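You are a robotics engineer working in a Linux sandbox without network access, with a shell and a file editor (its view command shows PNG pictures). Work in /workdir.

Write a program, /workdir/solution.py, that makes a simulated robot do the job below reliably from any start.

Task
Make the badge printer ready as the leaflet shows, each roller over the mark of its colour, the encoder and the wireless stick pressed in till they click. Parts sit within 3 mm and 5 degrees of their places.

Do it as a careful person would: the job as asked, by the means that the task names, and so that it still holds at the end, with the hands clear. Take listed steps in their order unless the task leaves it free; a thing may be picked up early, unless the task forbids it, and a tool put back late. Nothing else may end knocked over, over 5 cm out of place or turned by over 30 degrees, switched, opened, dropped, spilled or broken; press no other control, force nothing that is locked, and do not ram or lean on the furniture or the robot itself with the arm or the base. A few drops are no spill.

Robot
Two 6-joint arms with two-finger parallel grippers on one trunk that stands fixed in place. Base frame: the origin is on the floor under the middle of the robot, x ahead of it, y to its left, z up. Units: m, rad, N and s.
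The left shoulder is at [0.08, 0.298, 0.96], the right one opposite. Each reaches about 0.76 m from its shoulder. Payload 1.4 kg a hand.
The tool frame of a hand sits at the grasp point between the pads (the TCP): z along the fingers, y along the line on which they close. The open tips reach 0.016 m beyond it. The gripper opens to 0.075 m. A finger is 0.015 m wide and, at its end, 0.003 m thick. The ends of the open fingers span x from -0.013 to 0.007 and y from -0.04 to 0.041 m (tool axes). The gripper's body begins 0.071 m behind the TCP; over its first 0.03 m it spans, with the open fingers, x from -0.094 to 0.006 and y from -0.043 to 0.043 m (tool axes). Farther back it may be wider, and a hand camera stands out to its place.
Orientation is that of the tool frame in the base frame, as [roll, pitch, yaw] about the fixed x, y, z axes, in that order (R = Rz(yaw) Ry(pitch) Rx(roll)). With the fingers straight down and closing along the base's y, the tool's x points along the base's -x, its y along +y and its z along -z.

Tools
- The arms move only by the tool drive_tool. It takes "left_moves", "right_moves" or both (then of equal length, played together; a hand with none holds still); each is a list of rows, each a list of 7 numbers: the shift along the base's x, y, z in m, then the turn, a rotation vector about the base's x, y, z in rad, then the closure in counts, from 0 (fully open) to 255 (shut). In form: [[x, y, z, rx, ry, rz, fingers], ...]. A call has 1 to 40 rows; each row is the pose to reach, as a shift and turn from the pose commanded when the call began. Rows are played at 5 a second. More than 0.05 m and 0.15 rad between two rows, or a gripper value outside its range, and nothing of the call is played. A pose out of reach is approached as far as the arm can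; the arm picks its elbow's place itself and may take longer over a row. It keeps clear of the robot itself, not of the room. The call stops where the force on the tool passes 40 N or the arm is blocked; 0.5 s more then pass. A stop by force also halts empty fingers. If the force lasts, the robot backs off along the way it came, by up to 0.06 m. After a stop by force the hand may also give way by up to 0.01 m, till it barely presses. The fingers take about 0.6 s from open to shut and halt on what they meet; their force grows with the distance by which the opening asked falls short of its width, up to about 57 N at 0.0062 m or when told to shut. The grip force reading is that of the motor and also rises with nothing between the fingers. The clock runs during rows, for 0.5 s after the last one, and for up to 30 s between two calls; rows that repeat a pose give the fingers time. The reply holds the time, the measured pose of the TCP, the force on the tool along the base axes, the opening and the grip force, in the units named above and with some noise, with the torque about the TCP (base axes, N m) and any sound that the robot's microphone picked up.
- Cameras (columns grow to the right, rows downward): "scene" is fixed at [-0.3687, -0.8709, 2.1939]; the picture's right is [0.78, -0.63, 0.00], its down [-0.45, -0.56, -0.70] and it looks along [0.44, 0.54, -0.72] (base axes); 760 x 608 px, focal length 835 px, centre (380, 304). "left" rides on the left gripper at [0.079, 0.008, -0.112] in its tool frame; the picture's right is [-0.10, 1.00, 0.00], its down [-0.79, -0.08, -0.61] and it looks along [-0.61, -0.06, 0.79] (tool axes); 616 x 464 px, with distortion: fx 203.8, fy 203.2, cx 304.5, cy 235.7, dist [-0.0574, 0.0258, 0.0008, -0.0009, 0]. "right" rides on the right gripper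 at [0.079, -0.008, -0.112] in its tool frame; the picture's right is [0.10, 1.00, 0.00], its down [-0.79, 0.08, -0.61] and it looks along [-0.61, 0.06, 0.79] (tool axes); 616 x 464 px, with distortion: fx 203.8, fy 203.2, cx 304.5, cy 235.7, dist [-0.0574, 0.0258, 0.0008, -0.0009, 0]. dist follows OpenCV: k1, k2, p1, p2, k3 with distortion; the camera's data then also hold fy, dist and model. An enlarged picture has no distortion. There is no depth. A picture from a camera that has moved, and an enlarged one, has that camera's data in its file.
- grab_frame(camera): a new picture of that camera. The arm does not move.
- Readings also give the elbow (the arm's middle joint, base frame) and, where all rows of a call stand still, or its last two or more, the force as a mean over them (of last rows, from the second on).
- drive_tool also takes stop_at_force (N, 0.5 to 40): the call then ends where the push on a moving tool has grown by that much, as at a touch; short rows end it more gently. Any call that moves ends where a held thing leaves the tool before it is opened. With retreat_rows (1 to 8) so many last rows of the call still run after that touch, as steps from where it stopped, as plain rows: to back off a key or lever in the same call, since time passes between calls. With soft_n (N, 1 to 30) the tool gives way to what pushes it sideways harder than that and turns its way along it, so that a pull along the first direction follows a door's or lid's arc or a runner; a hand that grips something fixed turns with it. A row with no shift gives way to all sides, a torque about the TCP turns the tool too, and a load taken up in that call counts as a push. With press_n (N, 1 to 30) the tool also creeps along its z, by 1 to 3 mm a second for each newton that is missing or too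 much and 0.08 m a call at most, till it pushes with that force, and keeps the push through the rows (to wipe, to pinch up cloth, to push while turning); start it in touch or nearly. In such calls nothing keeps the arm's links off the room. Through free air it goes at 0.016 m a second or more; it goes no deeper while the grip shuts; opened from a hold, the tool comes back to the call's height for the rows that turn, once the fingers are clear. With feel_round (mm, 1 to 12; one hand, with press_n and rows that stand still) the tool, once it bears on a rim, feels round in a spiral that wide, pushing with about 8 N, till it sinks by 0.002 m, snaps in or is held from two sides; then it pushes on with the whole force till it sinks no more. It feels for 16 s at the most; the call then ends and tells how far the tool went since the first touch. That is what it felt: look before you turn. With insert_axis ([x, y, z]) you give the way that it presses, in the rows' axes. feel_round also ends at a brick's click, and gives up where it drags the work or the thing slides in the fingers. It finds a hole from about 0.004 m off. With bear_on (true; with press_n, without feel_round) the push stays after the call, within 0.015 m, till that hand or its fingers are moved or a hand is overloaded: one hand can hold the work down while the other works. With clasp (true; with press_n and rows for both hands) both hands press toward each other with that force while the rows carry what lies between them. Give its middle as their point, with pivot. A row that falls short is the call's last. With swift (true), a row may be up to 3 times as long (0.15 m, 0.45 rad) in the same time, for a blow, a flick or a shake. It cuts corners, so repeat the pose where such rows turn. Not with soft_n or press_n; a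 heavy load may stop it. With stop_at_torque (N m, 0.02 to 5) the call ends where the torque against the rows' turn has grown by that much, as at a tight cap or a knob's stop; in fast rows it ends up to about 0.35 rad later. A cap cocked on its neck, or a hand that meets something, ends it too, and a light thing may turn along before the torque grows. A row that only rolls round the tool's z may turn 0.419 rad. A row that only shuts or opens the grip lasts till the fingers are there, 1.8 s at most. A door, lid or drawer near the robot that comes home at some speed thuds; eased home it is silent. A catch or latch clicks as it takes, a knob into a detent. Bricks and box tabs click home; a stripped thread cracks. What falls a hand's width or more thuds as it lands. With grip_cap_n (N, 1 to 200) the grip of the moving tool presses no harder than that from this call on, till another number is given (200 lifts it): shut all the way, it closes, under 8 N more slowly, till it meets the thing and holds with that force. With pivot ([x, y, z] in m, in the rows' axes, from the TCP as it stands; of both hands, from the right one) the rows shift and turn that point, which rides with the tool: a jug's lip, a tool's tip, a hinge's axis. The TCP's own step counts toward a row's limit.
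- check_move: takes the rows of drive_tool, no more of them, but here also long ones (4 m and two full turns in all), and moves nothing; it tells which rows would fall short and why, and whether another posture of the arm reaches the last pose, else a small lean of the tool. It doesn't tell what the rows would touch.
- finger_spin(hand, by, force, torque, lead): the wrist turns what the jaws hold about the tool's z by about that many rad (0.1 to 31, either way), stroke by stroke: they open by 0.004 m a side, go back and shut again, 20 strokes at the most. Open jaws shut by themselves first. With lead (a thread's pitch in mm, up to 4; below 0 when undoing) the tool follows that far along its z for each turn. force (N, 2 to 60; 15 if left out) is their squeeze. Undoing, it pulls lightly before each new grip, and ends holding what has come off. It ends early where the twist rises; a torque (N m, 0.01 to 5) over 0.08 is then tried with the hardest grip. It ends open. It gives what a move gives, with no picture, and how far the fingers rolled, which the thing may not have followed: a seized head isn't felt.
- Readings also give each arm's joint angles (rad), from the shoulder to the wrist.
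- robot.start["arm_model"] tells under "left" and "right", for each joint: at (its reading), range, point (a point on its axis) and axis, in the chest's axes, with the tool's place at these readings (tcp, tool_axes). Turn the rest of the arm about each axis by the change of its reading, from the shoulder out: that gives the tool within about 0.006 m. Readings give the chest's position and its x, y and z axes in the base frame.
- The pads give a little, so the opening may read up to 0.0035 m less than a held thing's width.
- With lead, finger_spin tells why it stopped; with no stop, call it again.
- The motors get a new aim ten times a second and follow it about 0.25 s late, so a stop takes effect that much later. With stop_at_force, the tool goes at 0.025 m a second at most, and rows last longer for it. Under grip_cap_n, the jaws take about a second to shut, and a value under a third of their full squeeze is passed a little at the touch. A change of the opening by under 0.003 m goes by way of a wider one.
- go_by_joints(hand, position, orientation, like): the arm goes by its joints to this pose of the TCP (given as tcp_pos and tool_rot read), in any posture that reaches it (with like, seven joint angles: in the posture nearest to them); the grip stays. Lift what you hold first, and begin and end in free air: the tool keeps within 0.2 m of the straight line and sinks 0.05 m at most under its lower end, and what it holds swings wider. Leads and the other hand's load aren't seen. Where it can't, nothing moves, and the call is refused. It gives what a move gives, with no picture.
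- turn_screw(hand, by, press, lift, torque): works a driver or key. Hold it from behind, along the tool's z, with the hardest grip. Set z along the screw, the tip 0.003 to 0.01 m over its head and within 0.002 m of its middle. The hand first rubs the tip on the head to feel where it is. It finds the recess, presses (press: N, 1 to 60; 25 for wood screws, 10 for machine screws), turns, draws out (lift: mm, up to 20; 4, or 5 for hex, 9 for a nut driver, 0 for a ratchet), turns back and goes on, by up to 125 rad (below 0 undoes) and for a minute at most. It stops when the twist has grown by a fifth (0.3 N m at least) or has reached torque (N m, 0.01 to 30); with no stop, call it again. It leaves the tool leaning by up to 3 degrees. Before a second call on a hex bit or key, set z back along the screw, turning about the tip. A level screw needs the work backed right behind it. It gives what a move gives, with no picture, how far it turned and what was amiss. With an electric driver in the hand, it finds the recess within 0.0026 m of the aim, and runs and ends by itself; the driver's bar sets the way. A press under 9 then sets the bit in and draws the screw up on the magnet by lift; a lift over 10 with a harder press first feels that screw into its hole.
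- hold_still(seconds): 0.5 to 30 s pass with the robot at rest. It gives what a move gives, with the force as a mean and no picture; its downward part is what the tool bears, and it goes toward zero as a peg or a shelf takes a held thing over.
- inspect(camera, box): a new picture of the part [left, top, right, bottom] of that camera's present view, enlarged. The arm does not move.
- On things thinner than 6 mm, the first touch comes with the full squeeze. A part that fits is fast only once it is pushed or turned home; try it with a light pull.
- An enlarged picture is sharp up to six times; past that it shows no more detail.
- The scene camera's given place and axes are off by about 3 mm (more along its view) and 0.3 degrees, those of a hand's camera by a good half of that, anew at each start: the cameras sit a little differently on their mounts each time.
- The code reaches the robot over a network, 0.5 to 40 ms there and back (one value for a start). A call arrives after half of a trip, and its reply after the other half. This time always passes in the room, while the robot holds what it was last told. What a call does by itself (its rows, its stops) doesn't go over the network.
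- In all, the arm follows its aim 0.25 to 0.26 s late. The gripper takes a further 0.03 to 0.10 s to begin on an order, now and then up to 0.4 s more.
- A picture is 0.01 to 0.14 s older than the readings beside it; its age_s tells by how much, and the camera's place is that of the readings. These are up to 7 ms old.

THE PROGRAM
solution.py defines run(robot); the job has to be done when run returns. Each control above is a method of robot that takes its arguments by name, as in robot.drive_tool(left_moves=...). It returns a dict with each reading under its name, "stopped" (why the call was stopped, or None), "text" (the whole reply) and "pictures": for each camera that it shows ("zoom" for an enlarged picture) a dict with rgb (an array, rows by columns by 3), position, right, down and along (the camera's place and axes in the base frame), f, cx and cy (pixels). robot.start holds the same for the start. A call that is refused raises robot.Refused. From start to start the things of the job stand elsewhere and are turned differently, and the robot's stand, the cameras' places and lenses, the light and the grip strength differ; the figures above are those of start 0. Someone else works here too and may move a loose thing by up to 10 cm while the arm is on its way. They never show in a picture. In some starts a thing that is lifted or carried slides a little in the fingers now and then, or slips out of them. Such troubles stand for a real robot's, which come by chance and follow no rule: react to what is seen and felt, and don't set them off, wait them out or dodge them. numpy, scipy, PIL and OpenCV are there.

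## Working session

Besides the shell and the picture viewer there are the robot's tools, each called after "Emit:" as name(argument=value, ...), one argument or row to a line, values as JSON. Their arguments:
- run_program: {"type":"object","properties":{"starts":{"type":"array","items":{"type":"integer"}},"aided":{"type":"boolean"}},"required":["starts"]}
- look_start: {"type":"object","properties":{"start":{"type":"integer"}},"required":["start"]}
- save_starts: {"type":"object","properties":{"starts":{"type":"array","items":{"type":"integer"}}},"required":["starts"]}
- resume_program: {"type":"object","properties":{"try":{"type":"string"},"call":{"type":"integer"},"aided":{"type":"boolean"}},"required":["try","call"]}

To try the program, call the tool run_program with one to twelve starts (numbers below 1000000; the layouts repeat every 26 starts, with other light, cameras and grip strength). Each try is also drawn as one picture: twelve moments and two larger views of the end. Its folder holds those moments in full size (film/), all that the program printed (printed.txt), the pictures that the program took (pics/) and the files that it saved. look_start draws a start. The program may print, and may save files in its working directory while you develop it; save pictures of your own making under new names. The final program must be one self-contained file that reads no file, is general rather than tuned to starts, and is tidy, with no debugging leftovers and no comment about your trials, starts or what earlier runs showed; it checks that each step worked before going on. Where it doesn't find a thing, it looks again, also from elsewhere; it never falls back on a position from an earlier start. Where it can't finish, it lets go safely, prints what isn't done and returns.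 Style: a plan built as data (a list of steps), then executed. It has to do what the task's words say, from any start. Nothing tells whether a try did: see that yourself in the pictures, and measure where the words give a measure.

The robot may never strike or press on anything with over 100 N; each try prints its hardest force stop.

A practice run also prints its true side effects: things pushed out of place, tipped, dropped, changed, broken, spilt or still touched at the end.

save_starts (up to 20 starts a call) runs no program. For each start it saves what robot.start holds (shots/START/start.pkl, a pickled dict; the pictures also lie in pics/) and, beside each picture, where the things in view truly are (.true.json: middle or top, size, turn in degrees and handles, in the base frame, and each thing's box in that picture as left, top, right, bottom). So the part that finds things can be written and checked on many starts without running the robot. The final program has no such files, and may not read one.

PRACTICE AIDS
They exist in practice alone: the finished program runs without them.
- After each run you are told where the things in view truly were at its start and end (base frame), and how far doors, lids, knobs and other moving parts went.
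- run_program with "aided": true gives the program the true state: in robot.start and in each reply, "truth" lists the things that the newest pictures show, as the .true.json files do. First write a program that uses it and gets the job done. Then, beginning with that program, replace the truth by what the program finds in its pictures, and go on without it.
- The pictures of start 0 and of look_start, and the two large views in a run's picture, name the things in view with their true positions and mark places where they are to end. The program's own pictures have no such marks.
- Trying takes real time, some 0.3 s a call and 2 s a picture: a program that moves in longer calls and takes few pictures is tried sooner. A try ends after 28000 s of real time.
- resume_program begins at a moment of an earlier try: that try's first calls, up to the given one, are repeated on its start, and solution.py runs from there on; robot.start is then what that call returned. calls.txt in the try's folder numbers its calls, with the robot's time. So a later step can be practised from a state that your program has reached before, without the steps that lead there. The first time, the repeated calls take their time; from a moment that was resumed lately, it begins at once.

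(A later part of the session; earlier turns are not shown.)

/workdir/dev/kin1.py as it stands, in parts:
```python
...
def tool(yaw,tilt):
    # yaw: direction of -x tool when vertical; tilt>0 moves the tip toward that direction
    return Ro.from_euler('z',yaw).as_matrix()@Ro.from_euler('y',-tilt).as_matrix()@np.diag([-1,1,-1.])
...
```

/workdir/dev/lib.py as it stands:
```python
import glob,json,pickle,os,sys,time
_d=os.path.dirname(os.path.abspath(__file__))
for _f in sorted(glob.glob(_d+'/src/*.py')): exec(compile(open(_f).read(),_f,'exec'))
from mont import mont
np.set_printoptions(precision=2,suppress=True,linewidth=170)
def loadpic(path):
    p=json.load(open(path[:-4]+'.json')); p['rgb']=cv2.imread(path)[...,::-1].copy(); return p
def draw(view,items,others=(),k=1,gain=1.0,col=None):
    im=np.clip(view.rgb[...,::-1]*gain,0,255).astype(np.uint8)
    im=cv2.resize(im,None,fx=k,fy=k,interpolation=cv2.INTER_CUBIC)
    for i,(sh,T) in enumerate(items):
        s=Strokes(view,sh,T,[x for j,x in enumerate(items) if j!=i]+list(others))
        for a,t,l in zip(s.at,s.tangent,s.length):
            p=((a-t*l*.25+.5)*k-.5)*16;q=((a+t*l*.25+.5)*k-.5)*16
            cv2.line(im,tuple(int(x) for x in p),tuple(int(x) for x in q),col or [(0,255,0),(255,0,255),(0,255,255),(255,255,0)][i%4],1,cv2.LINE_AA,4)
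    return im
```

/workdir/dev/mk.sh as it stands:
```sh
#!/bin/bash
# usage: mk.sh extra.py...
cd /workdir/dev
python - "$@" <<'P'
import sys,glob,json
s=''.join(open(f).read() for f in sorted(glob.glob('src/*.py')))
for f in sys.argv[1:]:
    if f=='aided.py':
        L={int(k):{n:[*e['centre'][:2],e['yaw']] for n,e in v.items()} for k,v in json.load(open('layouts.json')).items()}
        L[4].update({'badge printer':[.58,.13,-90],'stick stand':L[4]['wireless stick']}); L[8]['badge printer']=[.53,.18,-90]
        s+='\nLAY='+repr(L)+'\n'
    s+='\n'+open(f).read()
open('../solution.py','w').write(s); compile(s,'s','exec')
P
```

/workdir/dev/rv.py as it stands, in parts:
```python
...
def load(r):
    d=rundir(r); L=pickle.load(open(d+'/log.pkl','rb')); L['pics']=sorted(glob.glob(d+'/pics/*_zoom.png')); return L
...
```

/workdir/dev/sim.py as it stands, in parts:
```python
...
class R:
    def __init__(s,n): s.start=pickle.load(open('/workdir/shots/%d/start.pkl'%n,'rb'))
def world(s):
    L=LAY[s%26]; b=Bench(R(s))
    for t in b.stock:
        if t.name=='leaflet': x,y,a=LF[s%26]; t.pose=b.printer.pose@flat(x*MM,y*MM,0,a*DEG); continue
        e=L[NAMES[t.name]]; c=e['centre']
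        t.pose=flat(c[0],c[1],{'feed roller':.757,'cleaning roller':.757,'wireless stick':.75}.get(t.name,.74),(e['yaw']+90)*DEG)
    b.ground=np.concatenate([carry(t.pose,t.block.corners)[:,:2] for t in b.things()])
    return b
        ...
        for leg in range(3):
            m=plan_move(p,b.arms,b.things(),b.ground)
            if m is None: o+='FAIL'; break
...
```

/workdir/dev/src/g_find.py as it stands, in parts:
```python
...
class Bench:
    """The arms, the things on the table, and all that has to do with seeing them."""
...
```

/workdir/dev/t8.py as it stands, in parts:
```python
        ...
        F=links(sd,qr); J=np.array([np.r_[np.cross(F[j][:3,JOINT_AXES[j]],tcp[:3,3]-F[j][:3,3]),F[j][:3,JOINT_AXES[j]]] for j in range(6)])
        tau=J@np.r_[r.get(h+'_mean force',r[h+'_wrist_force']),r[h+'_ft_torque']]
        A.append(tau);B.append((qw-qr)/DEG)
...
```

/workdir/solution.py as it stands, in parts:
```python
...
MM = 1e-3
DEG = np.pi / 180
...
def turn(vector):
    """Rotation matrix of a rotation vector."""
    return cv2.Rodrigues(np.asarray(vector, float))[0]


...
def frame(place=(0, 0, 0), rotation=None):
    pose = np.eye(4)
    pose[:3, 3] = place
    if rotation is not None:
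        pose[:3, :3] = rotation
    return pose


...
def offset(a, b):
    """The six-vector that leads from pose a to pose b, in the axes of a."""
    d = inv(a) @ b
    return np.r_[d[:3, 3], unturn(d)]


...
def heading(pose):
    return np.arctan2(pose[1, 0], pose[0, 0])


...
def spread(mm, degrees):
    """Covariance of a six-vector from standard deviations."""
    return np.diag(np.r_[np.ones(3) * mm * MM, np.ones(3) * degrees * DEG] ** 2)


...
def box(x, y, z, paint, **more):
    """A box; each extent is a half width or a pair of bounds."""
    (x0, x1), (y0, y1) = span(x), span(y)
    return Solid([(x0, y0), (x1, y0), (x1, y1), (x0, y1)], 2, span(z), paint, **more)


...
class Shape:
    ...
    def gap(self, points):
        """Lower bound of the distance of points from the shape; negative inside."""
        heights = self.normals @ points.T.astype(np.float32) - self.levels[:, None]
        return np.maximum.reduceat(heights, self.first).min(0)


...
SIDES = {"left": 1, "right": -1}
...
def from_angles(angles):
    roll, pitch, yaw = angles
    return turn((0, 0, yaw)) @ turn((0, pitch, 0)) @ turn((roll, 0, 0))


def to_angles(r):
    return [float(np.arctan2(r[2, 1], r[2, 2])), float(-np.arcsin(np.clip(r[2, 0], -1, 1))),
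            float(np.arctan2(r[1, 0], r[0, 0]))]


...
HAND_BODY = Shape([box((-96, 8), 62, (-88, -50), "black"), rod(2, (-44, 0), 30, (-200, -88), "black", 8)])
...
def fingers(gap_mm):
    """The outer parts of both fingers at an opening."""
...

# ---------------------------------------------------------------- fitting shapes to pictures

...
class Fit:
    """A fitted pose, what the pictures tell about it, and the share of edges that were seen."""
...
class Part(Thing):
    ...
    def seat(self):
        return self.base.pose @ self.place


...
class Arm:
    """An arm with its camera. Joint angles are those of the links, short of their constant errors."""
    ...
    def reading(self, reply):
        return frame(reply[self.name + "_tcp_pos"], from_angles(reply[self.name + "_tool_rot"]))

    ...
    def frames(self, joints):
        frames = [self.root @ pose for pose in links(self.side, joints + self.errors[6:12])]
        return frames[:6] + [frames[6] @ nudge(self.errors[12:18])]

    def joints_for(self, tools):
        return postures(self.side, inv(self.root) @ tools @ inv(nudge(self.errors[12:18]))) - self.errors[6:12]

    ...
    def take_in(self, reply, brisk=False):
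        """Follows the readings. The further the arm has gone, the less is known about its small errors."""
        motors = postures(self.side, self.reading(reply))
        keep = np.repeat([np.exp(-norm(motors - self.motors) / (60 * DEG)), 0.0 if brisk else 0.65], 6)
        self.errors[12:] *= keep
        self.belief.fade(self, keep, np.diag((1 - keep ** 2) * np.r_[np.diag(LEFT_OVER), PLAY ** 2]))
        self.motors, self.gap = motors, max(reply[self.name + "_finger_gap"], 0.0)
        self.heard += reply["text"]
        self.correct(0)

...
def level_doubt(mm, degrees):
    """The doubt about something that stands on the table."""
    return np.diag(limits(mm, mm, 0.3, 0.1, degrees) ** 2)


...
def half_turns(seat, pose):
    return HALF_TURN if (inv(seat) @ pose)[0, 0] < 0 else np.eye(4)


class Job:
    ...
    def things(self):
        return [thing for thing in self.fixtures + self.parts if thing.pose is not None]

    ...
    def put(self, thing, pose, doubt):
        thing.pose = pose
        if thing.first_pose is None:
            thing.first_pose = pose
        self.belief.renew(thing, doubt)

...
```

```bash
cd /workdir/dev; cat > devlog.py <<'P'

# ======== development only
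import pickle, time, traceback, sys
np.set_printoptions(precision=2,suppress=True,linewidth=200)
_out=open('log.txt','w'); say=print
def log(*a): say(*a,file=_out,flush=True)
def print(*a): log('SAY',*a); say('t%d'%LOG['time'],str(a[0])[:110])
SC=np.r_[[1/MM]*3,[1/DEG]*3]
LOG=dict(n=0,fits=[],moves=[],calls=0,time=0,rounds=[])
def f6(v): return '['+' '.join('%.1f'%x for x in v)+']'
def wrap(cls,name,after):
    old=getattr(cls,name)
    def new(self,*a,**k):
        r=old(self,*a,**k); after(self,r,*a,**k); return r
    setattr(cls,name,new)
wrap(Job,'__init__',lambda s,r,robot: LOG.update(job=s))
def _pic(self,r,box): LOG['n']+=1; r.n=LOG['n']
wrap(Arm,'picture',_pic)
_align=align
def align(views,shape,prior,cov,others=(),**k):
    fit=_align(views,shape,prior,cov,others,**k)
    who=sys._getframe(1); who=(who.f_back if who.f_code.co_name.startswith('<') else who).f_code.co_name
    if who in ('sightings','search_leaflet','max'): return fit
    job=LOG['job']; names={id(t.shape):t.name for t in job.stock}; names[id(HAND_BODY)]='body'
    for g in range(77): names[id(fingers(g))]=g
    nm=names.get(id(shape)) or next((h.name for h in job.holders if shape.solids[0] is h.shape.solids[0]),'?'); n=getattr(views[0],'n',0)
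    if fit.count: log('    pic%d %s q%.2f n%d d%s sd%s'%(n,nm,fit.quality,fit.count,f6(offset(prior,fit.pose)*SC),f6(np.sqrt(np.diag(cov))*SC)))
    LOG['fits'].append(dict(n=n,name=nm,who=who,cam=views[0].pose,grey=views[0].grey,prior=prior,cov=cov,others=[(names.get(id(s)),T) for s,T in others],pose=fit.pose,q=fit.quality))
    return fit
def _study(self,r,views):
    log('ROUND',[v.n for a,v in views],' '.join('%s%.2f'%(t.name.split()[-1][:4],t.merit) for t in self.stock if t.merit and t not in self.fitted))
    LOG['rounds'].append(dict(views=[dict(n=v.n,arm=a.name,cam=a.tool@a.mount,tool=a.tool,grey=a.grey,motors=a.motors,mount=a.mount) for a,v in views],poses={t.name:t.pose for t in self.things()}))
wrap(Bench,'study',_study)
wrap(Bench,'survey',lambda s,r: log('FOUND',', '.join('%s %s'%(t.name,f6([*t.pose[:2,3]/MM,heading(t.pose)/DEG])) for t in s.things())))
_follow=Arm.follow
def follow(self,route,pace,push=None,urge=0.0):
    free=pace!=.004
    q0=self.joints.copy(); sag=self.sag.copy(); st=self.sticking.copy(); r=_follow(self,route,pace,push,urge)
    T=self.frames(route[-1])[-1]; way=np.sign(route[-1]-route[-2])
    LOG['moves'].append(dict(arm=self.name,q0=q0,want=route[-1],got=self.joints.copy(),motors=self.motors.copy(),way=way,sag=sag,st=st,free=free,pace=pace,held=self.held and self.held.name,n=LOG['n']))
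    log('  %s p%d%s dq%s miss%s mm%s gap%.1f t%.0f c%d'%(self.name[0],pace/MM,'' if push is None else ' push%d'%-push[2],f6((route[-1]-q0)/DEG),f6((self.joints-route[-1])/DEG),f6((self.tool[:3,3]-T[:3,3])/MM),self.gap/MM,LOG['time'],LOG['calls']),
          'REL'+f6(offset(self.held.seat(),self.held.pose)*SC) if self.held and norm(self.held.pose[:2,3]-self.held.seat()[:2,3])<.03 else '')
    return r
Arm.follow=follow
def _call(self,reply,control,**k):
    LOG['calls']+=1; LOG['time']=reply['time']
    x=[l for l in reply['text'].split('\n') if not l.startswith(('left','right','time','chest','stops so far'))]
    if control!='inspect' and (x or reply['stopped']): log('   !!',x)
wrap(Arm,'call',_call)
wrap(Arm,'set_fingers',lambda s,r,o: log('  fingers %.1f -> %.1f'%(o/MM,s.gap/MM)))
_plan=plan_move
def plan_move(part,*a):
    t0=time.time(); m=_plan(part,*a)
    if m is None: log('PLAN',part.name,'none'); return m
    d=lambda st: 'tilt%d q%s'%(np.arccos(-(st.pose@m.grasp)[2,2])/DEG+.5,np.round(m.arm.joints_for(st.pose@m.grasp)/DEG).astype(int))
    sk=' skew%d/%d'%((np.arctan2(m.grasp[1,1],m.grasp[0,1])/DEG+45.5)%90-45,round(np.arcsin(m.grasp[2,1])/DEG)) if m.width!=m.least_width else ''
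    log('PLAN',part.name,m.arm.name,'cost%.1f w%d gap %d%s'%(m.cost,m.width/MM+.5,m.gap/MM,sk),d(m.source),'->',d(m.target),'to',f6(m.target.pose[:3,3]*1000),'c%d'%LOG['calls'],'%.1fs'%(time.time()-t0))
    return m
_rel=plan_release
def plan_release(arm,*a):
    s=_rel(arm,*a); log('RELEASE',s and 'cost%.1f gap%d drop%s at%s'%(s.costs[0],s.gaps[0]/MM,s.drop,f6([*s.pose[:2,3]/MM,heading(s.pose)/DEG])),'wanted',f6([*a[2][:2,3]/MM,heading(a[2])/DEG]))
    if a[3] and (s is None or s.drop is None): say('t%d'%LOG['time'],'regrasp',arm.held.name)
    return s
def _seated(self,r,arm,part):
    T=part.seat()@half_turns(part.seat(),part.pose); d=offset(T,part.pose)*SC; log('DONE',part.name,r,f6(d),'t%d'%LOG['time'])
wrap(Job,'is_seated',_seated)
_run=run
def run(robot):
    try: _run(robot)
    except Exception: say(traceback.format_exc()[-600:])
    finally: pickle.dump({k:v for k,v in LOG.items() if k!='job'},open('log.pkl','wb'))
P
cat > fake.py <<'P'
# a crude stand-in robot for smoke tests: perfect arms, blank pictures, a survey that knows
import sys,pickle,os,json,numpy as np
N=int(sys.argv[1]); sys.argv=sys.argv[:1]
import sim
os.chdir('/tmp'); g={}; exec(compile(open('/workdir/solution.py').read(),'/workdir/solution.py','exec'),g); globals().update({k:v for k,v in g.items() if not k.startswith('__')})
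class R:
    class Refused(Exception): pass
    def __init__(s,n):
        s.start=pickle.load(open('/workdir/shots/%d/start.pkl'%n,'rb'))
        s.T={h:frame(s.start[h+'_tcp_pos'],from_angles(s.start[h+'_tool_rot'])) for h in SIDES}; s.aim=dict(s.T); s.gap={h:.075 for h in SIDES}; s.t=0
    def reply(s):
        r=dict(time=s.t,stopped=None,text='time snap')
        for h in SIDES: r.update({h+'_tcp_pos':s.T[h][:3,3].tolist(),h+'_tool_rot':to_angles(s.T[h]),h+'_finger_gap':s.gap[h],h+'_wrist_force':[0,0,0]})
        return r
    def go_by_joints(s,hand,position,orientation): s.T[hand]=s.aim[hand]=frame(position,from_angles(orientation)); return s.reply()
    def hold_still(s,seconds): return s.reply()
    def inspect(s,camera,box):
        k=616/(box[2]-box[0]); p=dict(s.start['pictures'][camera]); p.update(rgb=np.zeros((462,616,3),np.uint8),f=p['f']*k,cx=(p['cx']-box[0])*k,cy=(p['cy']-box[1])*k); return dict(s.reply(),pictures=dict(zoom=p))
    def drive_tool(s,left_moves=None,right_moves=None,**k):
        h='left' if left_moves else 'right'; rows=np.array(left_moves or right_moves); assert 0<len(rows)<=40
        d=np.diff(np.r_[np.zeros((1,7)),rows],axis=0); assert norm(d[:,:3],axis=1).max()<.05 and norm(d[:,3:6],axis=1).max()<.15,d
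        a=s.aim[h]; s.T[h]=s.aim[h]=frame(a[:3,3]+rows[-1,:3],turn(rows[-1,3:6])@a[:3,:3]); s.t+=len(rows)*.2+.5
        s.gap[h]=.075*(1-rows[-1,6]/255) if rows[-1,6]<255 else g.get('WIDTH',0); return s.reply()
g['_align' if '_align' in g else 'align']=lambda views,shape,prior,cov,others=(),**k: Fit(prior,np.linalg.inv(spread(.1,.1)),.9,100)
pm=g['plan_move']
def pm2(*a):
    m=pm(*a); g['WIDTH']=m.width if m else 0; return m
g['plan_move']=pm2
W={t.name:t.pose for t in sim.world(N).stock}
def study(self,views):
    for t in self.stock:
        if t.pose is None: self.put(t,W[t.name],level_doubt(2,1))
        t.merit=1
Bench.study=study
g['run'](R(N))
P
./mk.sh devlog.py; time python fake.py 4; grep -E "PLAN|RELEASE|DONE" /tmp/log.txt | cut -c1-170 | tail -22
```

```text
t1404 card weight: it does not go in
t2226 card weight: it does not go in
t3048 card weight: it does not go in
t3870 card weight: it does not go in
t4692 card weight: it does not go in
t5515 card weight: it does not go in
t6337 card weight: it does not go in
t6351 Stopped: too many attempts have failed. Not done: lay the weight on the cards; put the lid on the hopper; stan
DONE card stack True [0.0 0.0 -0.0 0.0 0.0 0.0] t583
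PLAN card weight right cost2.1 w28 gap 46 tilt45 q[  7  51  73  65  44 102] -> tilt45 q[35 53 52 36 24 26] to [580.0 -1.0 825.0] c387 0.0s
RELEASE cost0.9 gap37 drop0.0 at[580.0 -1.0 0.0] wanted [580.0 -1.0 0.0]
RELEASE cost2.3 gap37 dropNone at[598.7 -125.0 0.0] wanted [594.4 9.0 -1.1]
PLAN card weight right cost2.1 w28 gap 46 tilt45 q[21 52 76  9 15 16] -> tilt45 q[35 53 52 36 24 26] to [580.0 -1.0 825.0] c798 0.0s
RELEASE cost0.9 gap37 drop0.0 at[580.0 -1.0 0.0] wanted [580.0 -1.0 0.0]
RELEASE cost2.3 gap37 dropNone at[598.7 -125.0 0.0] wanted [594.4 9.0 -1.1]
PLAN card weight right cost2.1 w28 gap 46 tilt45 q[21 52 76  9 15 16] -> tilt45 q[35 53 52 36 24 26] to [580.0 -1.0 825.0] c1208 0.0s
RELEASE cost0.9 gap37 drop0.0 at[580.0 -1.0 0.0] wanted [580.0 -1.0 0.0]
RELEASE cost2.3 gap37 dropNone at[598.7 -125.0 0.0] wanted [594.4 9.0 -1.1]
PLAN card weight right cost2.1 w28 gap 46 tilt45 q[21 52 76  9 15 16] -> tilt45 q[35 53 52 36 24 26] to [580.0 -1.0 825.0] c1618 0.0s
RELEASE cost0.9 gap37 drop0.0 at[580.0 -1.0 0.0] wanted [580.0 -1.0 0.0]
RELEASE cost2.3 gap37 dropNone at[598.7 -125.0 0.0] wanted [594.4 9.0 -1.1]
PLAN card weight right cost2.1 w28 gap 46 tilt45 q[21 52 76  9 15 16] -> tilt45 q[35 53 52 36 24 26] to [580.0 -1.0 825.0] c2028 0.0s
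RELEASE cost0.9 gap37 drop0.0 at[580.0 -1.0 0.0] wanted [580.0 -1.0 0.0]
RELEASE cost2.3 gap37 dropNone at[598.7 -125.0 0.0] wanted [594.4 9.0 -1.1]
PLAN card weight right cost2.1 w28 gap 46 tilt45 q[21 52 76  9 15 16] -> tilt45 q[35 53 52 36 24 26] to [580.0 -1.0 825.0] c2438 0.0s
RELEASE cost0.9 gap37 drop0.0 at[580.0 -1.0 0.0] wanted [580.0 -1.0 0.0]
RELEASE cost2.3 gap37 dropNone at[598.7 -125.0 0.0] wanted [594.4 9.0 -1.1]
PLAN card weight right cost2.1 w28 gap 46 tilt45 q[21 52 76  9 15 16] -> tilt45 q[35 53 52 36 24 26] to [580.0 -1.0 825.0] c2848 0.0s
RELEASE cost0.9 gap37 drop0.0 at[580.0 -1.0 0.0] wanted [580.0 -1.0 0.0]
RELEASE cost2.3 gap37 dropNone at[598.7 -125.0 0.0] wanted [594.4 9.0 -1.1]
real	0m47.772s
user	1m1.571s
sys	0m0.450s
```

Emit:
run_program(
  starts=[1,4,12,14],
)

```text
start 1: the program ran to its end; ended at 3 s after 3 calls; force stops 0; side effects: none; picture: runs/016_start1/film.png
truly, at the start (base frame, m): feed roller middle [0.373, 0.345, 0.757], turned -104.0 degrees; cleaning roller middle [0.384, 0.391, 0.757], turned -104.0 degrees; ribbon cassette middle [0.368, 0.213, 0.754], turned -172.0 degrees; printer hood middle [0.542, 0.485, 0.78], turned -132.0 degrees; card hopper middle [0.667, -0.105, 0.766], turned 81.0 degrees; blank card stack middle [0.322, -0.008, 0.75], turned 152.0 degrees; card weight middle [0.46, -0.083, 0.75], turned -154.0 degrees; hopper lid middle [0.351, -0.165, 0.751], turned 72.0 degrees; card catcher middle [0.54, -0.28, 0.754], turned -19.0 degrees; card encoder middle [0.39, 0.524, 0.75], turned -82.0 degrees; wireless stick middle [0.385, 0.126, 0.769], turned -95.0 degrees; stick stand middle [0.385, 0.126, 0.749], turned -95.0 degrees; roller rest middle [0.378, 0.367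, 0.752], turned -104.0 degrees; badge printer middle [0.53, 0.18, 0.79], turned -90.0 degrees
truly, at the end (base frame, m): feed roller middle [0.373, 0.345, 0.757], turned -104.0 degrees; cleaning roller middle [0.384, 0.391, 0.757], turned -104.0 degrees; ribbon cassette middle [0.368, 0.213, 0.754], turned -172.0 degrees; printer hood middle [0.542, 0.485, 0.78], turned -132.0 degrees; card hopper middle [0.667, -0.105, 0.766], turned 81.0 degrees; blank card stack middle [0.322, -0.008, 0.75], turned 152.0 degrees; card weight middle [0.46, -0.083, 0.75], turned -154.0 degrees; hopper lid middle [0.351, -0.165, 0.751], turned 72.0 degrees; card catcher middle [0.54, -0.28, 0.754], turned -19.0 degrees; card encoder middle [0.39, 0.524, 0.75], turned -82.0 degrees; wireless stick middle [0.385, 0.126, 0.769], turned -95.0 degrees; roller rest middle [0.378, 0.367, 0.752], turned -104.0 degrees; stick stand middle [0.385, 0.126, 0.749], turned -95.0 degrees; badge printer middle [0.53, 0.18, 0.79], turned -90.0 degrees
ution.py", line 1805, in new
    r=old(self,*a,**k); after(self,r,*a,**k); return r
  File "solution.py", line 902, in picture
    picture = self.call("inspect", camera=self.name, box=[int(v) for v in box])["pictures"]["zoom"]
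              ~~~~~~~~~^^^^^^^^^^^^^^^^^^^^^^^^^^^^^^^^^^^^^^^^^^^^^^^^^^^^^^^^
  File "solution.py", line 1805, in new
    r=old(self,*a,**k); after(self,r,*a,**k); return r
                        ~~~~~^^^^^^^^^^^^^^^
  File "solution.py", line 1837, in _call
    LOG['calls']+=1; LOG['time']=reply['time']
                                 ~~~~~^^^^^^^^
KeyError: 'time'

start 4: the program ran to its end; ended at 2 s after 3 calls; force stops 0; side effects: none; picture: runs/016_start4/film.png
truly, at the start (base frame, m): feed roller middle [0.369, 0.271, 0.757], turned -100.0 degrees; cleaning roller middle [0.377, 0.318, 0.757], turned -100.0 degrees; ribbon cassette middle [0.408, 0.469, 0.754], turned 43.0 degrees; printer hood middle [0.584, 0.481, 0.78], turned 7.0 degrees; card hopper middle [0.562, -0.212, 0.766], turned -149.0 degrees; blank card stack middle [0.417, -0.25, 0.75], turned -14.0 degrees; card weight middle [0.478, -0.339, 0.75], turned 179.0 degrees; hopper lid middle [0.402, -0.11, 0.751], turned -40.0 degrees; card catcher middle [0.599, -0.377, 0.754], turned -26.0 degrees; card encoder middle [0.589, 0.376, 0.75], turned -80.0 degrees; wireless stick middle [0.467, -0.004, 0.769], turned -72.0 degrees; roller rest middle [0.373, 0.294, 0.752], turned -100.0 degrees
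truly, at the end (base frame, m): feed roller middle [0.369, 0.271, 0.757], turned -100.0 degrees; cleaning roller middle [0.377, 0.318, 0.757], turned -100.0 degrees; ribbon cassette middle [0.408, 0.469, 0.754], turned 43.0 degrees; printer hood middle [0.584, 0.481, 0.78], turned 7.0 degrees; card hopper middle [0.562, -0.212, 0.766], turned -149.0 degrees; blank card stack middle [0.417, -0.25, 0.75], turned -14.0 degrees; card weight middle [0.478, -0.339, 0.75], turned 179.0 degrees; hopper lid middle [0.402, -0.11, 0.751], turned -40.0 degrees; card catcher middle [0.599, -0.377, 0.754], turned -26.0 degrees; card encoder middle [0.589, 0.376, 0.75], turned -80.0 degrees; wireless stick middle [0.467, -0.004, 0.769], turned -72.0 degrees; roller rest middle [0.373, 0.294, 0.752], turned -100.0 degrees; badge printer middle [0.58, 0.13, 0.79], turned -90.0 degrees
ution.py", line 1805, in new
    r=old(self,*a,**k); after(self,r,*a,**k); return r
  File "solution.py", line 902, in picture
    picture = self.call("inspect", camera=self.name, box=[int(v) for v in box])["pictures"]["zoom"]
              ~~~~~~~~~^^^^^^^^^^^^^^^^^^^^^^^^^^^^^^^^^^^^^^^^^^^^^^^^^^^^^^^^
  File "solution.py", line 1805, in new
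    r=old(self,*a,**k); after(self,r,*a,**k); return r
                        ~~~~~^^^^^^^^^^^^^^^
  File "solution.py", line 1837, in _call
    LOG['calls']+=1; LOG['time']=reply['time']
                                 ~~~~~^^^^^^^^
KeyError: 'time'

start 12: the program ran to its end; ended at 2 s after 3 calls; force stops 0; side effects: none; picture: runs/016_start12/film.png
truly, at the start (base frame, m): feed roller middle [0.414, 0.094, 0.757], turned -110.0 degrees; cleaning roller middle [0.43, 0.139, 0.757], turned -110.0 degrees; ribbon cassette middle [0.49, 0.377, 0.754], turned -169.0 degrees; printer hood middle [0.745, 0.381, 0.78], turned -174.0 degrees; card hopper middle [0.531, -0.241, 0.766], turned -179.0 degrees; blank card stack middle [0.413, -0.221, 0.75], turned -17.0 degrees; card weight middle [0.717, -0.205, 0.75], turned 140.0 degrees; hopper lid middle [0.361, -0.11, 0.751], turned 53.0 degrees; card catcher middle [0.606, -0.364, 0.754], turned 17.0 degrees; card encoder middle [0.534, 0.256, 0.75], turned -89.0 degrees; wireless stick middle [0.456, -0.043, 0.769], turned -102.0 degrees; stick stand middle [0.456, -0.043, 0.749], turned -102.0 degrees; badge printer middle [0.58, 0.03, 0.79], turned -90.0 degrees; roller rest middle [0.422, 0.116, 0.752], turned -110.0 degrees
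truly, at the end (base frame, m): feed roller middle [0.414, 0.094, 0.757], turned -110.0 degrees; cleaning roller middle [0.43, 0.139, 0.757], turned -110.0 degrees; ribbon cassette middle [0.49, 0.377, 0.754], turned -169.0 degrees; printer hood middle [0.745, 0.381, 0.78], turned -174.0 degrees; card hopper middle [0.531, -0.241, 0.766], turned -179.0 degrees; blank card stack middle [0.413, -0.221, 0.75], turned -17.0 degrees; card weight middle [0.717, -0.205, 0.75], turned 140.0 degrees; hopper lid middle [0.361, -0.11, 0.751], turned 53.0 degrees; card catcher middle [0.606, -0.364, 0.754], turned 17.0 degrees; card encoder middle [0.534, 0.256, 0.75], turned -89.0 degrees; wireless stick middle [0.456, -0.043, 0.769], turned -102.0 degrees; stick stand middle [0.456, -0.043, 0.749], turned -102.0 degrees; badge printer middle [0.58, 0.03, 0.79], turned -90.0 degrees; roller rest middle [0.422, 0.116, 0.752], turned -110.0 degrees
ution.py", line 1805, in new
    r=old(self,*a,**k); after(self,r,*a,**k); return r
  File "solution.py", line 902, in picture
    picture = self.call("inspect", camera=self.name, box=[int(v) for v in box])["pictures"]["zoom"]
              ~~~~~~~~~^^^^^^^^^^^^^^^^^^^^^^^^^^^^^^^^^^^^^^^^^^^^^^^^^^^^^^^^
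  File "solution.py", line 1805, in new
    r=old(self,*a,**k); after(self,r,*a,**k); return r
                        ~~~~~^^^^^^^^^^^^^^^
  File "solution.py", line 1837, in _call
    LOG['calls']+=1; LOG['time']=reply['time']
                                 ~~~~~^^^^^^^^
KeyError: 'time'

start 14: the program ran to its end; ended at 3 s after 3 calls; force stops 0; side effects: none; picture: runs/016_start14/film.png
truly, at the start (base frame, m): feed roller middle [0.356, 0.223, 0.757], turned -66.0 degrees; cleaning roller middle [0.336, 0.267, 0.757], turned -66.0 degrees; ribbon cassette middle [0.435, 0.435, 0.754], turned -166.0 degrees; printer hood middle [0.496, 0.59, 0.78], turned 51.0 degrees; card hopper middle [0.614, -0.11, 0.766], turned 98.0 degrees; blank card stack middle [0.495, -0.066, 0.75], turned 19.0 degrees; card weight middle [0.368, -0.263, 0.75], turned 12.0 degrees; hopper lid middle [0.369, -0.141, 0.751], turned 17.0 degrees; card catcher middle [0.676, -0.307, 0.754], turned 175.0 degrees; card encoder middle [0.375, 0.023, 0.75], turned -145.0 degrees; wireless stick middle [0.36, 0.117, 0.769], turned -70.0 degrees; stick stand middle [0.36, 0.117, 0.749], turned -70.0 degrees; roller rest middle [0.346, 0.245, 0.752], turned -66.0 degrees; badge printer middle [0.53, 0.18, 0.79], turned -90.0 degrees
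truly, at the end (base frame, m): feed roller middle [0.356, 0.223, 0.757], turned -66.0 degrees; cleaning roller middle [0.336, 0.267, 0.757], turned -66.0 degrees; ribbon cassette middle [0.435, 0.435, 0.754], turned -166.0 degrees; printer hood middle [0.496, 0.59, 0.78], turned 51.0 degrees; card hopper middle [0.614, -0.11, 0.766], turned 98.0 degrees; blank card stack middle [0.495, -0.066, 0.75], turned 19.0 degrees; card weight middle [0.368, -0.263, 0.75], turned 12.0 degrees; hopper lid middle [0.369, -0.141, 0.751], turned 17.0 degrees; card catcher middle [0.676, -0.307, 0.754], turned 175.0 degrees; card encoder middle [0.375, 0.023, 0.75], turned -145.0 degrees; wireless stick middle [0.36, 0.117, 0.769], turned -70.0 degrees; stick stand middle [0.36, 0.117, 0.749], turned -70.0 degrees; badge printer middle [0.53, 0.18, 0.79], turned -90.0 degrees; roller rest middle [0.346, 0.245, 0.752], turned -66.0 degrees; printer leaflet middle [0.781, 0.209, 0.873], turned -85.0 degrees
ution.py", line 1805, in new
    r=old(self,*a,**k); after(self,r,*a,**k); return r
  File "solution.py", line 902, in picture
    picture = self.call("inspect", camera=self.name, box=[int(v) for v in box])["pictures"]["zoom"]
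              ~~~~~~~~~^^^^^^^^^^^^^^^^^^^^^^^^^^^^^^^^^^^^^^^^^^^^^^^^^^^^^^^^
  File "solution.py", line 1805, in new
    r=old(self,*a,**k); after(self,r,*a,**k); return r
                        ~~~~~^^^^^^^^^^^^^^^
  File "solution.py", line 1837, in _call
    LOG['calls']+=1; LOG['time']=reply['time']
                                 ~~~~~^^^^^^^^
KeyError: 'time'
```

```bash
cd /workdir/dev; sed -i "s/LOG\['time'\]=reply\['time'\]/LOG['time']=reply.get('time',LOG['time'])/; s/if control!='inspect' and (x or reply\['stopped'\])/if control!='inspect' and (x or reply.get('stopped'))/; s/for l in reply\['text'\]/for l in reply.get('text','')/" devlog.py; ./mk.sh devlog.py
```

```text
(no output)
```

Emit:
run_program(
  starts=[1,4,12,14],
)

```text
start 1: the program ran to its end; ended at 792 s after 389 calls; force stops 0; side effects: none; picture: runs/017_start1/film.png
truly, at the start (base frame, m): feed roller middle [0.373, 0.345, 0.757], turned -104.0 degrees; cleaning roller middle [0.384, 0.391, 0.757], turned -104.0 degrees; ribbon cassette middle [0.368, 0.213, 0.754], turned -172.0 degrees; printer hood middle [0.542, 0.485, 0.78], turned -132.0 degrees; card hopper middle [0.667, -0.105, 0.766], turned 81.0 degrees; blank card stack middle [0.322, -0.008, 0.75], turned 152.0 degrees; card weight middle [0.46, -0.083, 0.75], turned -154.0 degrees; hopper lid middle [0.351, -0.165, 0.751], turned 72.0 degrees; card catcher middle [0.54, -0.28, 0.754], turned -19.0 degrees; card encoder middle [0.39, 0.524, 0.75], turned -82.0 degrees; wireless stick middle [0.385, 0.126, 0.769], turned -95.0 degrees; stick stand middle [0.385, 0.126, 0.749], turned -95.0 degrees; roller rest middle [0.378, 0.367, 0.752], turned -104.0 degrees; badge printer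 middle [0.53, 0.18, 0.79], turned -90.0 degrees
truly, at the end (base frame, m): feed roller middle [0.529, 0.206, 0.815], turned -90.0 degrees; cleaning roller middle [0.53, 0.153, 0.815], turned -90.0 degrees; ribbon cassette middle [0.53, 0.18, 0.843], turned -90.0 degrees; printer hood middle [0.529, 0.179, 0.842], turned -90.0 degrees; card hopper middle [0.53, 0.049, 0.828], turned 90.0 degrees; blank card stack middle [0.53, 0.05, 0.816], turned 90.0 degrees; card weight middle [0.531, 0.048, 0.836], turned -90.0 degrees; hopper lid middle [0.53, 0.049, 0.859], turned 89.0 degrees; card catcher middle [0.53, 0.31, 0.816], turned 90.0 degrees; card encoder middle [0.53, 0.18, 0.812], turned -91.0 degrees; wireless stick middle [0.481, 0.31, 0.821], turned 91.0 degrees; roller rest middle [0.378, 0.367, 0.752], turned -104.0 degrees
t227 encoder: the fingers missed it
t786 The printer is ready.

start 4: the program ran to its end; ended at 1432 s after 737 calls; force stops 0; side effects: none; picture: runs/017_start4/film.png
truly, at the start (base frame, m): feed roller middle [0.369, 0.271, 0.757], turned -100.0 degrees; cleaning roller middle [0.377, 0.318, 0.757], turned -100.0 degrees; ribbon cassette middle [0.408, 0.469, 0.754], turned 43.0 degrees; printer hood middle [0.584, 0.481, 0.78], turned 7.0 degrees; card hopper middle [0.562, -0.212, 0.766], turned -149.0 degrees; blank card stack middle [0.417, -0.25, 0.75], turned -14.0 degrees; card weight middle [0.478, -0.339, 0.75], turned 179.0 degrees; hopper lid middle [0.402, -0.11, 0.751], turned -40.0 degrees; card catcher middle [0.599, -0.377, 0.754], turned -26.0 degrees; card encoder middle [0.589, 0.376, 0.75], turned -80.0 degrees; wireless stick middle [0.467, -0.004, 0.769], turned -72.0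 degrees; roller rest middle [0.373, 0.294, 0.752], turned -100.0 degrees
truly, at the end (base frame, m): feed roller middle [0.58, 0.156, 0.815], turned -90.0 degrees; cleaning roller middle [0.58, 0.103, 0.815], turned -90.0 degrees; ribbon cassette middle [0.58, 0.129, 0.843], turned 90.0 degrees; printer hood middle [0.58, 0.13, 0.842], turned 90.0 degrees; card hopper middle [0.579, -0.001, 0.828], turned -90.0 degrees; blank card stack middle [0.579, -0.001, 0.816], turned 90.0 degrees; card weight middle [0.574, -0.305, 0.764], turned 108.0 degrees; hopper lid middle [0.402, -0.11, 0.751], turned -40.0 degrees; card catcher middle [0.592, -0.387, 0.754], turned -17.0 degrees; card encoder middle [0.58, 0.13, 0.812], turned -89.0 degrees; wireless stick middle [0.467, -0.004, 0.769], turned -72.0 degrees; roller rest middle [0.373, 0.295, 0.752], turned -100.0 degrees; stick stand middle [0.467, -0.004, 0.749], turned -72.0 degrees; badge printer middle [0.58, 0.13, 0.79], turned -90.0 degrees; printer leaflet middle [0.845, 0.068, 0.873], turned -87.0 degrees
t78 regrasp feed roller
t104 regrasp feed roller
t213 encoder: it slipped out of the fingers
t582 card weight: it slipped out of the fingers
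t1427 card weight: it does not go in
t1427 Stopped: there is no place to put it. Not done: lay the weight on the cards; put the lid on the hopper; stand

start 12: the program ran to its end; ended at 1259 s after 698 calls; force stops 0; side effects: none; picture: runs/017_start12/film.png
truly, at the start (base frame, m): feed roller middle [0.414, 0.094, 0.757], turned -110.0 degrees; cleaning roller middle [0.43, 0.139, 0.757], turned -110.0 degrees; ribbon cassette middle [0.49, 0.377, 0.754], turned -169.0 degrees; printer hood middle [0.745, 0.381, 0.78], turned -174.0 degrees; card hopper middle [0.531, -0.241, 0.766], turned -179.0 degrees; blank card stack middle [0.413, -0.221, 0.75], turned -17.0 degrees; card weight middle [0.717, -0.205, 0.75], turned 140.0 degrees; hopper lid middle [0.361, -0.11, 0.751], turned 53.0 degrees; card catcher middle [0.606, -0.364, 0.754], turned 17.0 degrees; card encoder middle [0.534, 0.256, 0.75], turned -89.0 degrees; wireless stick middle [0.456, -0.043, 0.769], turned -102.0 degrees; stick stand middle [0.456, -0.043, 0.749], turned -102.0 degrees; badge printer middle [0.58, 0.03, 0.79], turned -90.0 degrees; roller rest middle [0.422, 0.116, 0.752], turned -110.0 degrees
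truly, at the end (base frame, m): feed roller middle [0.581, 0.056, 0.815], turned -90.0 degrees; cleaning roller middle [0.581, 0.004, 0.815], turned -90.0 degrees; ribbon cassette middle [0.58, 0.029, 0.843], turned 90.0 degrees; printer hood middle [0.58, 0.03, 0.842], turned 90.0 degrees; card hopper middle [0.579, -0.102, 0.828], turned -90.0 degrees; blank card stack middle [0.579, -0.102, 0.816], turned -90.0 degrees; card weight middle [0.581, -0.101, 0.836], turned 90.0 degrees; hopper lid middle [0.58, -0.101, 0.859], turned 90.0 degrees; card catcher middle [0.58, 0.16, 0.816], turned -89.0 degrees; wireless stick middle [0.531, 0.16, 0.821], turned -90.0 degrees
t66 feed roller: it is not where it was
t122 regrasp feed roller
t152 regrasp feed roller
t939 card stack: it does not go in
t1253 The printer is ready.

start 14: the program ran to its end; ended at 207 s after 90 calls; force stops 0; side effects: none; picture: runs/017_start14/film.png
truly, at the start (base frame, m): feed roller middle [0.356, 0.223, 0.757], turned -66.0 degrees; cleaning roller middle [0.336, 0.267, 0.757], turned -66.0 degrees; ribbon cassette middle [0.435, 0.435, 0.754], turned -166.0 degrees; printer hood middle [0.496, 0.59, 0.78], turned 51.0 degrees; card hopper middle [0.614, -0.11, 0.766], turned 98.0 degrees; blank card stack middle [0.495, -0.066, 0.75], turned 19.0 degrees; card weight middle [0.368, -0.263, 0.75], turned 12.0 degrees; hopper lid middle [0.369, -0.141, 0.751], turned 17.0 degrees; card catcher middle [0.676, -0.307, 0.754], turned 175.0 degrees; card encoder middle [0.375, 0.023, 0.75], turned -145.0 degrees; wireless stick middle [0.36, 0.117, 0.769], turned -70.0 degrees; stick stand middle [0.36, 0.117, 0.749], turned -70.0 degrees; roller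 rest middle [0.346, 0.245, 0.752], turned -66.0 degrees; badge printer middle [0.53, 0.18, 0.79], turned -90.0 degrees
truly, at the end (base frame, m): feed roller middle [0.356, 0.223, 0.757], turned -66.0 degrees; cleaning roller middle [0.336, 0.267, 0.757], turned -66.0 degrees; ribbon cassette middle [0.435, 0.435, 0.754], turned -166.0 degrees; printer hood middle [0.496, 0.59, 0.78], turned 51.0 degrees; card hopper middle [0.614, -0.11, 0.766], turned 98.0 degrees; blank card stack middle [0.495, -0.066, 0.75], turned 19.0 degrees; card weight middle [0.368, -0.263, 0.75], turned 12.0 degrees; hopper lid middle [0.369, -0.141, 0.751], turned 17.0 degrees; card catcher middle [0.676, -0.307, 0.754], turned 175.0 degrees; card encoder middle [0.375, 0.023, 0.75], turned -145.0 degrees; wireless stick middle [0.36, 0.117, 0.769], turned -70.0 degrees; roller rest middle [0.346, 0.245, 0.752], turned -66.0 degrees; stick stand middle [0.36, 0.117, 0.749], turned -70.0 degrees
t67 feed roller: it is not where it was
t113 feed roller: it is not where it was
t197 Stopped: not found: feed roller. Not done: lay the red feed roller over the red mark; lay the blue cleaning ro
```

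```bash
cd /workdir/dev; grep -n -E "ROUND|FOUND|PLAN|SAY|feed roller|roller rest" ../runs/017_start14/log.txt | cut -c1-190 | head -40; echo; grep -n -E "PLAN|SAY|RELEASE|DONE|!!" ../runs/017_start4/log.txt | cut -c1-230 | head -60
```

```text
9:ROUND [5, 6, 7, 8] prin1.00 leaf0.69 hopp0.61 catc0.58
22:    pic12 roller rest q0.63 n59 d[-0.8 -3.8 -1.1 -0.1 -0.0 0.2] sd[1.8 2.2 0.8 0.2 0.2 0.3]
31:ROUND [9, 10, 11, 12] prin1.00 leaf0.69 rest0.60 stan0.73 enco0.68 cass0.54 hood0.67 hopp0.67 stac0.74 weig0.61 lid0.64 catc0.65
32:PLAN feed roller left cost0.7 w22 gap 39 tilt10 q[-13  25 113  33  -5 -38] -> tilt10 q[-10  53  49  67  -1 -11] to [532.2 208.3 809.9] c20 0.0s
35:    pic13 feed roller q0.25 n10 d[-4.6 3.0 -2.4 0.1 0.3 0.2] sd[3.2 4.1 1.9 0.5 0.5 1.1]
36:    pic13 feed roller q0.27 n11 d[-7.0 3.2 0.0 0.0 -0.3 0.2] sd[4.8 5.5 4.0 0.8 0.8 1.2]
37:    pic14 roller rest q0.55 n83 d[-4.3 2.7 -3.3 -0.2 0.2 0.2] sd[3.1 4.1 1.8 0.5 0.4 0.4]
38:SAY feed roller: it is not where it was
51:ROUND [15, 16, 17, 18] prin1.00 leaf0.69 stan0.45 enco0.45 cass0.45 hood0.73 hopp0.61 stac0.76 weig0.45 lid0.45 catc0.59
79:    pic19 roller rest q0.62 n88 d[-0.3 0.1 -0.0 0.0 -0.0 -0.0] sd[0.6 0.7 0.7 0.1 0.2 0.4]
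82:ROUND [19, 20, 21, 22] prin1.00 leaf0.69 rest0.66 stan0.73 enco0.67 cass0.55 hood0.73 hopp0.67 stac0.78 weig0.55 lid0.57 catc0.66
83:FOUND printer [530.3 183.0 0.7], leaflet [786.5 216.1 5.3], roller rest [343.1 242.9 24.8], stick stand [358.5 114.5 20.1], feed roller [353.2 221.1 24.8], cleaning roller [333.0 264.7 24
84:PLAN feed roller left cost0.7 w22 gap 39 tilt10 q[-12  24 114  32  -5 -38] -> tilt10 q[-10  52  50  66  -1 -11] to [530.1 209.0 810.4] c36 0.0s
87:    pic23 feed roller q0.29 n14 d[-1.1 -0.1 -1.1 0.0 0.1 -0.1] sd[1.9 2.0 1.3 0.4 0.4 1.1]
88:    pic23 feed roller q0.29 n14 d[-0.9 -0.1 -1.5 0.0 -0.1 -0.1] sd[4.0 4.1 3.7 0.7 0.7 1.2]
89:    pic24 roller rest q0.55 n82 d[-0.7 -0.4 -1.6 -0.1 0.1 -0.1] sd[1.6 1.7 1.3 0.4 0.4 0.4]
90:    pic24 roller rest q0.55 n82 d[-0.6 -0.4 -1.9 -0.2 -0.0 -0.2] sd[4.0 4.0 3.7 0.7 0.7 0.7]
91:SAY feed roller: it is not where it was
104:ROUND [25, 26, 27, 28] prin1.00 leaf0.69 rest0.45 stan0.45 enco0.45 cass0.45 hood0.77 hopp0.63 stac0.76 weig0.45 lid0.45 catc0.59
111:    pic29 roller rest q0.12 n17 d[0.3 -0.5 -0.1 -0.0 0.1 -0.0] sd[0.6 0.6 0.9 0.2 0.2 0.2]
112:    pic29 roller rest q0.62 n84 d[3.1 2.3 -3.6 0.3 -0.1 0.0] sd[4.9 4.7 4.1 0.6 0.6 0.6]
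113:    pic32 roller rest q0.64 n52 d[0.8 -0.2 -0.6 -0.0 0.0 -0.0] sd[0.6 0.6 0.7 0.2 0.2 0.2]
137:ROUND [29, 30, 31, 32] prin1.00 leaf0.69 rest0.60 stan0.72 enco0.68 cass0.55 hood0.77 hopp0.67 stac0.76 weig0.59 lid0.55 catc0.66
154:ROUND [33, 34, 35, 36] prin1.00 leaf0.69 rest0.60 stan0.72 enco0.68 cass0.55 hood0.77 hopp0.67 stac0.76 weig0.59 lid0.55 catc0.66
161:    pic40 roller rest q0.55 n23 d[1.0 -0.3 -0.6 -0.0 -0.1 -0.1] sd[0.5 0.4 0.6 0.2 0.2 0.2]
162:    pic40 roller rest q0.67 n28 d[1.4 -0.2 -1.0 -0.0 -0.0 -0.1] sd[5.4 4.4 4.7 0.6 0.6 0.6]
175:ROUND [37, 38, 39, 40] prin1.00 leaf0.69 rest0.60 stan0.72 enco0.68 cass0.63 hood0.77 hopp0.67 stac0.76 weig0.59 lid0.55 catc0.66
181:    pic41 roller rest q0.13 n21 d[-0.4 -0.6 0.5 0.0 0.1 0.0] sd[0.5 0.5 0.6 0.2 0.2 0.2]
182:    pic41 roller rest q0.49 n77 d[1.8 1.5 -2.1 0.0 0.1 0.1] sd[4.3 4.3 3.6 0.6 0.6 0.6]
183:    pic42 roller rest q0.47 n56 d[0.0 -0.0 -0.1 -0.1 0.0 -0.0] sd[0.3 0.3 0.9 0.4 0.4 0.2]
184:    pic42 roller rest q0.46 n55 d[0.1 -0.0 -0.4 -0.2 0.0 -0.1] sd[4.3 4.3 3.6 0.7 0.7 0.6]
204:ROUND [41, 42, 43, 44] prin1.00 leaf0.69 rest0.60 stan0.72 enco0.68 cass0.63 hood0.86 hopp0.67 stac0.76 weig0.59 lid0.63 catc0.66
210:    pic45 roller rest q0.54 n48 d[1.9 1.7 -2.5 -0.2 -0.4 -0.2] sd[0.5 0.7 0.7 0.2 0.2 0.2]
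211:    pic45 roller rest q0.63 n54 d[2.1 1.0 -3.9 0.2 -0.3 0.2] sd[5.3 4.5 4.9 0.6 0.6 0.6]
212:    pic48 roller rest q0.64 n68 d[0.5 0.0 -0.2 -0.0 0.0 -0.1] sd[0.6 0.4 0.7 0.2 0.2 0.2]
229:ROUND [45, 46, 47, 48] prin1.00 leaf0.69 rest0.61 stan0.72 enco0.68 cass0.63 hood0.86 hopp0.73 stac0.76 weig0.66 lid0.63 catc0.66
241:ROUND [49, 50, 51, 52] prin1.00 leaf0.69 rest0.61 stan0.72 enco0.68 cass0.63 hood0.86 hopp0.73 stac0.76 weig0.66 lid0.63 catc0.66
248:    pic53 roller rest q0.61 n84 d[0.7 0.2 -0.9 -0.1 -0.1 -0.1] sd[0.5 0.5 0.8 0.2 0.2 0.2]
249:    pic56 roller rest q0.67 n53 d[0.2 -0.2 -0.5 -0.0 -0.0 0.0] sd[0.5 0.4 0.6 0.2 0.2 0.1]
274:ROUND [53, 54, 55, 56] prin1.00 leaf0.69 rest0.64 stan0.72 enco0.69 cass0.63 hood0.86 hopp0.73 stac0.76 weig0.66 lid0.63 catc0.66

38:PLAN feed roller left cost2.6 w22 gap 39 tilt25 q[ -4  19 125  14   4   4] -> tilt25 q[-16  58  42  59  -5 -16] to [591.4 153.0 810.0] c20 0.0s
53:RELEASE cost1.5 gap29 dropNone at[456.8 146.1 0.0] wanted [591.4 153.0 -0.6]
64:PLAN feed roller left cost2.0 w22 gap 39 tilt25 q[-22  38  95  26  -7 -22] -> tilt25 q[-15  57  45  57  -5 -16] to [590.3 153.1 810.1] c37 0.1s
79:RELEASE cost1.5 gap29 dropNone at[456.8 146.1 0.0] wanted [590.3 153.1 -0.6]
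90:PLAN feed roller left cost2.0 w22 gap 39 tilt25 q[-22  38  95  27  -8 -23] -> tilt25 q[-15  56  45  57  -5 -16] to [590.3 153.2 810.1] c53 0.1s
105:RELEASE cost1.7 gap29 drop0.0 at[590.4 153.2 -0.6] wanted [590.3 153.2 -0.6]
141:DONE feed roller True [0.4 0.1 0.4 -0.0 0.0 0.3] t153
142:PLAN cleaning roller left cost1.7 w16 gap 34 tilt30 q[  7  19 127   7  10  13] -> tilt30 q[-21  56  47  52  -9 -21] to [590.5 101.2 810.3] c79 0.0s
154:RELEASE cost0.6 gap17 drop0.0 at[590.6 101.0 -0.8] wanted [590.5 101.2 -0.8]
185:DONE cleaning roller True [0.4 -0.9 0.6 0.0 0.0 0.1] t197
186:PLAN encoder left cost1.5 w18 gap 36 tilt30 q[ 9 55 62 36  1 -2] -> tilt30 q[-19  53  50  51  -7 -18] to [591.0 126.7 800.4] c103 0.0s
196:   !! ['stopped in row 11 (left hand): the held thing left the tool; the commanded pose is now the measured one']
197:SAY encoder: it slipped out of the fingers
239:PLAN encoder left cost1.5 w18 gap 36 tilt30 q[  8  56  59  37  -3 -10] -> tilt30 q[-19  53  50  51  -8 -18] to [589.0 128.7 801.4] c123 0.0s
252:RELEASE cost0.8 gap19 drop0.003 at[589.0 128.6 -0.6] wanted [589.0 128.7 -0.6]
273:   !! ['heard: snap']
281:DONE encoder True [0.1 0.2 0.2 -0.2 -0.1 0.4] t285
282:PLAN ribbon cassette left cost2.3 w29 gap 47 tilt25 q[34 48 72 58 26 78] -> tilt25 q[-13  49  49  60  -4 -14] to [589.1 128.4 828.4] c145 0.1s
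294:RELEASE cost1.5 gap38 drop0.0 at[589.1 128.3 179.4] wanted [589.1 128.4 179.4]
326:DONE ribbon cassette True [-1.0 0.0 -0.0 -0.1 0.1 0.3] t335
327:PLAN hood left cost3.8 w14 gap 32 tilt30 q[21 55 49 50  8 10] -> tilt30 q[ 16  52  53  58 -22 -50] to [556.8 471.1 740.0] c170 0.4s
338:RELEASE cost0.2 gap22 dropNone at[556.8 471.1 157.5] wanted [556.8 471.1 157.5]
350:PLAN hood left cost0.9 w56 gap 74 tilt35 q[25 48 62 47 27 40] -> tilt35 q[-19  45  55  49  -9 -18] to [588.3 128.3 798.5] c187 0.0s
365:RELEASE cost0.4 gap64 drop0.0 at[588.4 128.5 179.5] wanted [588.3 128.3 179.5]
397:DONE hood True [-0.3 -0.1 -0.4 -0.1 -0.1 0.0] t421
398:PLAN hopper right cost1.5 w2 gap 19 tilt35 q[16 46 72 52 34 70] -> tilt35 q[29 54 45 49 16 22] to [587.1 -2.5 798.3] c215 0.0s
410:RELEASE cost0.5 gap10 drop0.0 at[586.9 -2.9 179.5] wanted [587.1 -2.5 179.5]
450:DONE hopper True [-0.3 -0.4 -0.2 0.3 0.1 -0.2] t469
451:PLAN card stack right cost5.1 w63 gap 75 skew-17/-5 tilt45 q[ 22  27 123   3  38  41] -> tilt45 q[ 24  53  47  43 -29 -43] to [587.4 -2.3 837.2] c240 16.8s
463:RELEASE cost3.3 gap64 drop0.036000000000000004 at[587.3 -2.3 179.3] wanted [587.4 -2.3 179.3]
541:DONE card stack True [-0.3 1.2 1.2 1.1 -0.4 0.1] t552
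542:PLAN card weight right cost2.1 w28 gap 46 tilt45 q[  8  51  73  65  44 100] -> tilt45 q[36 53 51 36 24 24] to [587.4 -2.3 821.4] c277 0.0s
561:RELEASE cost0.8 gap36 drop0.0 at[587.4 -2.3 179.5] wanted [587.4 -2.3 179.5]
562:   !! ['heard: thud', 'stopped in row 10 (right hand): the held thing left the tool; the commanded pose is now the measured one']
563:SAY card weight: it slipped out of the fingers
593:PLAN card weight right cost2.1 w28 gap 46 tilt45 q[ 8 52 70 66 44 99] -> tilt45 q[35 53 51 36 24 24] to [587.5 -2.1 821.7] c304 0.0s
615:RELEASE cost0.8 gap36 drop0.0 at[587.4 -2.2 179.5] wanted [587.5 -2.1 179.5]
1577:SAY card weight: it does not go in
1581:RELEASE None wanted [588.7 2.3 178.7]
1582:SAY Stopped: there is no place to put it. Not done: lay the weight on the cards; put the lid on the hopper; stand the catcher in its place; press the wireless stick in till it clicks
1586:RELEASE None wanted [588.8 2.2 178.7]
1587:   !! ['heard: thud', 'stopped in row 16 (right hand): the held thing left the tool; the commanded pose is now the measured one']
```

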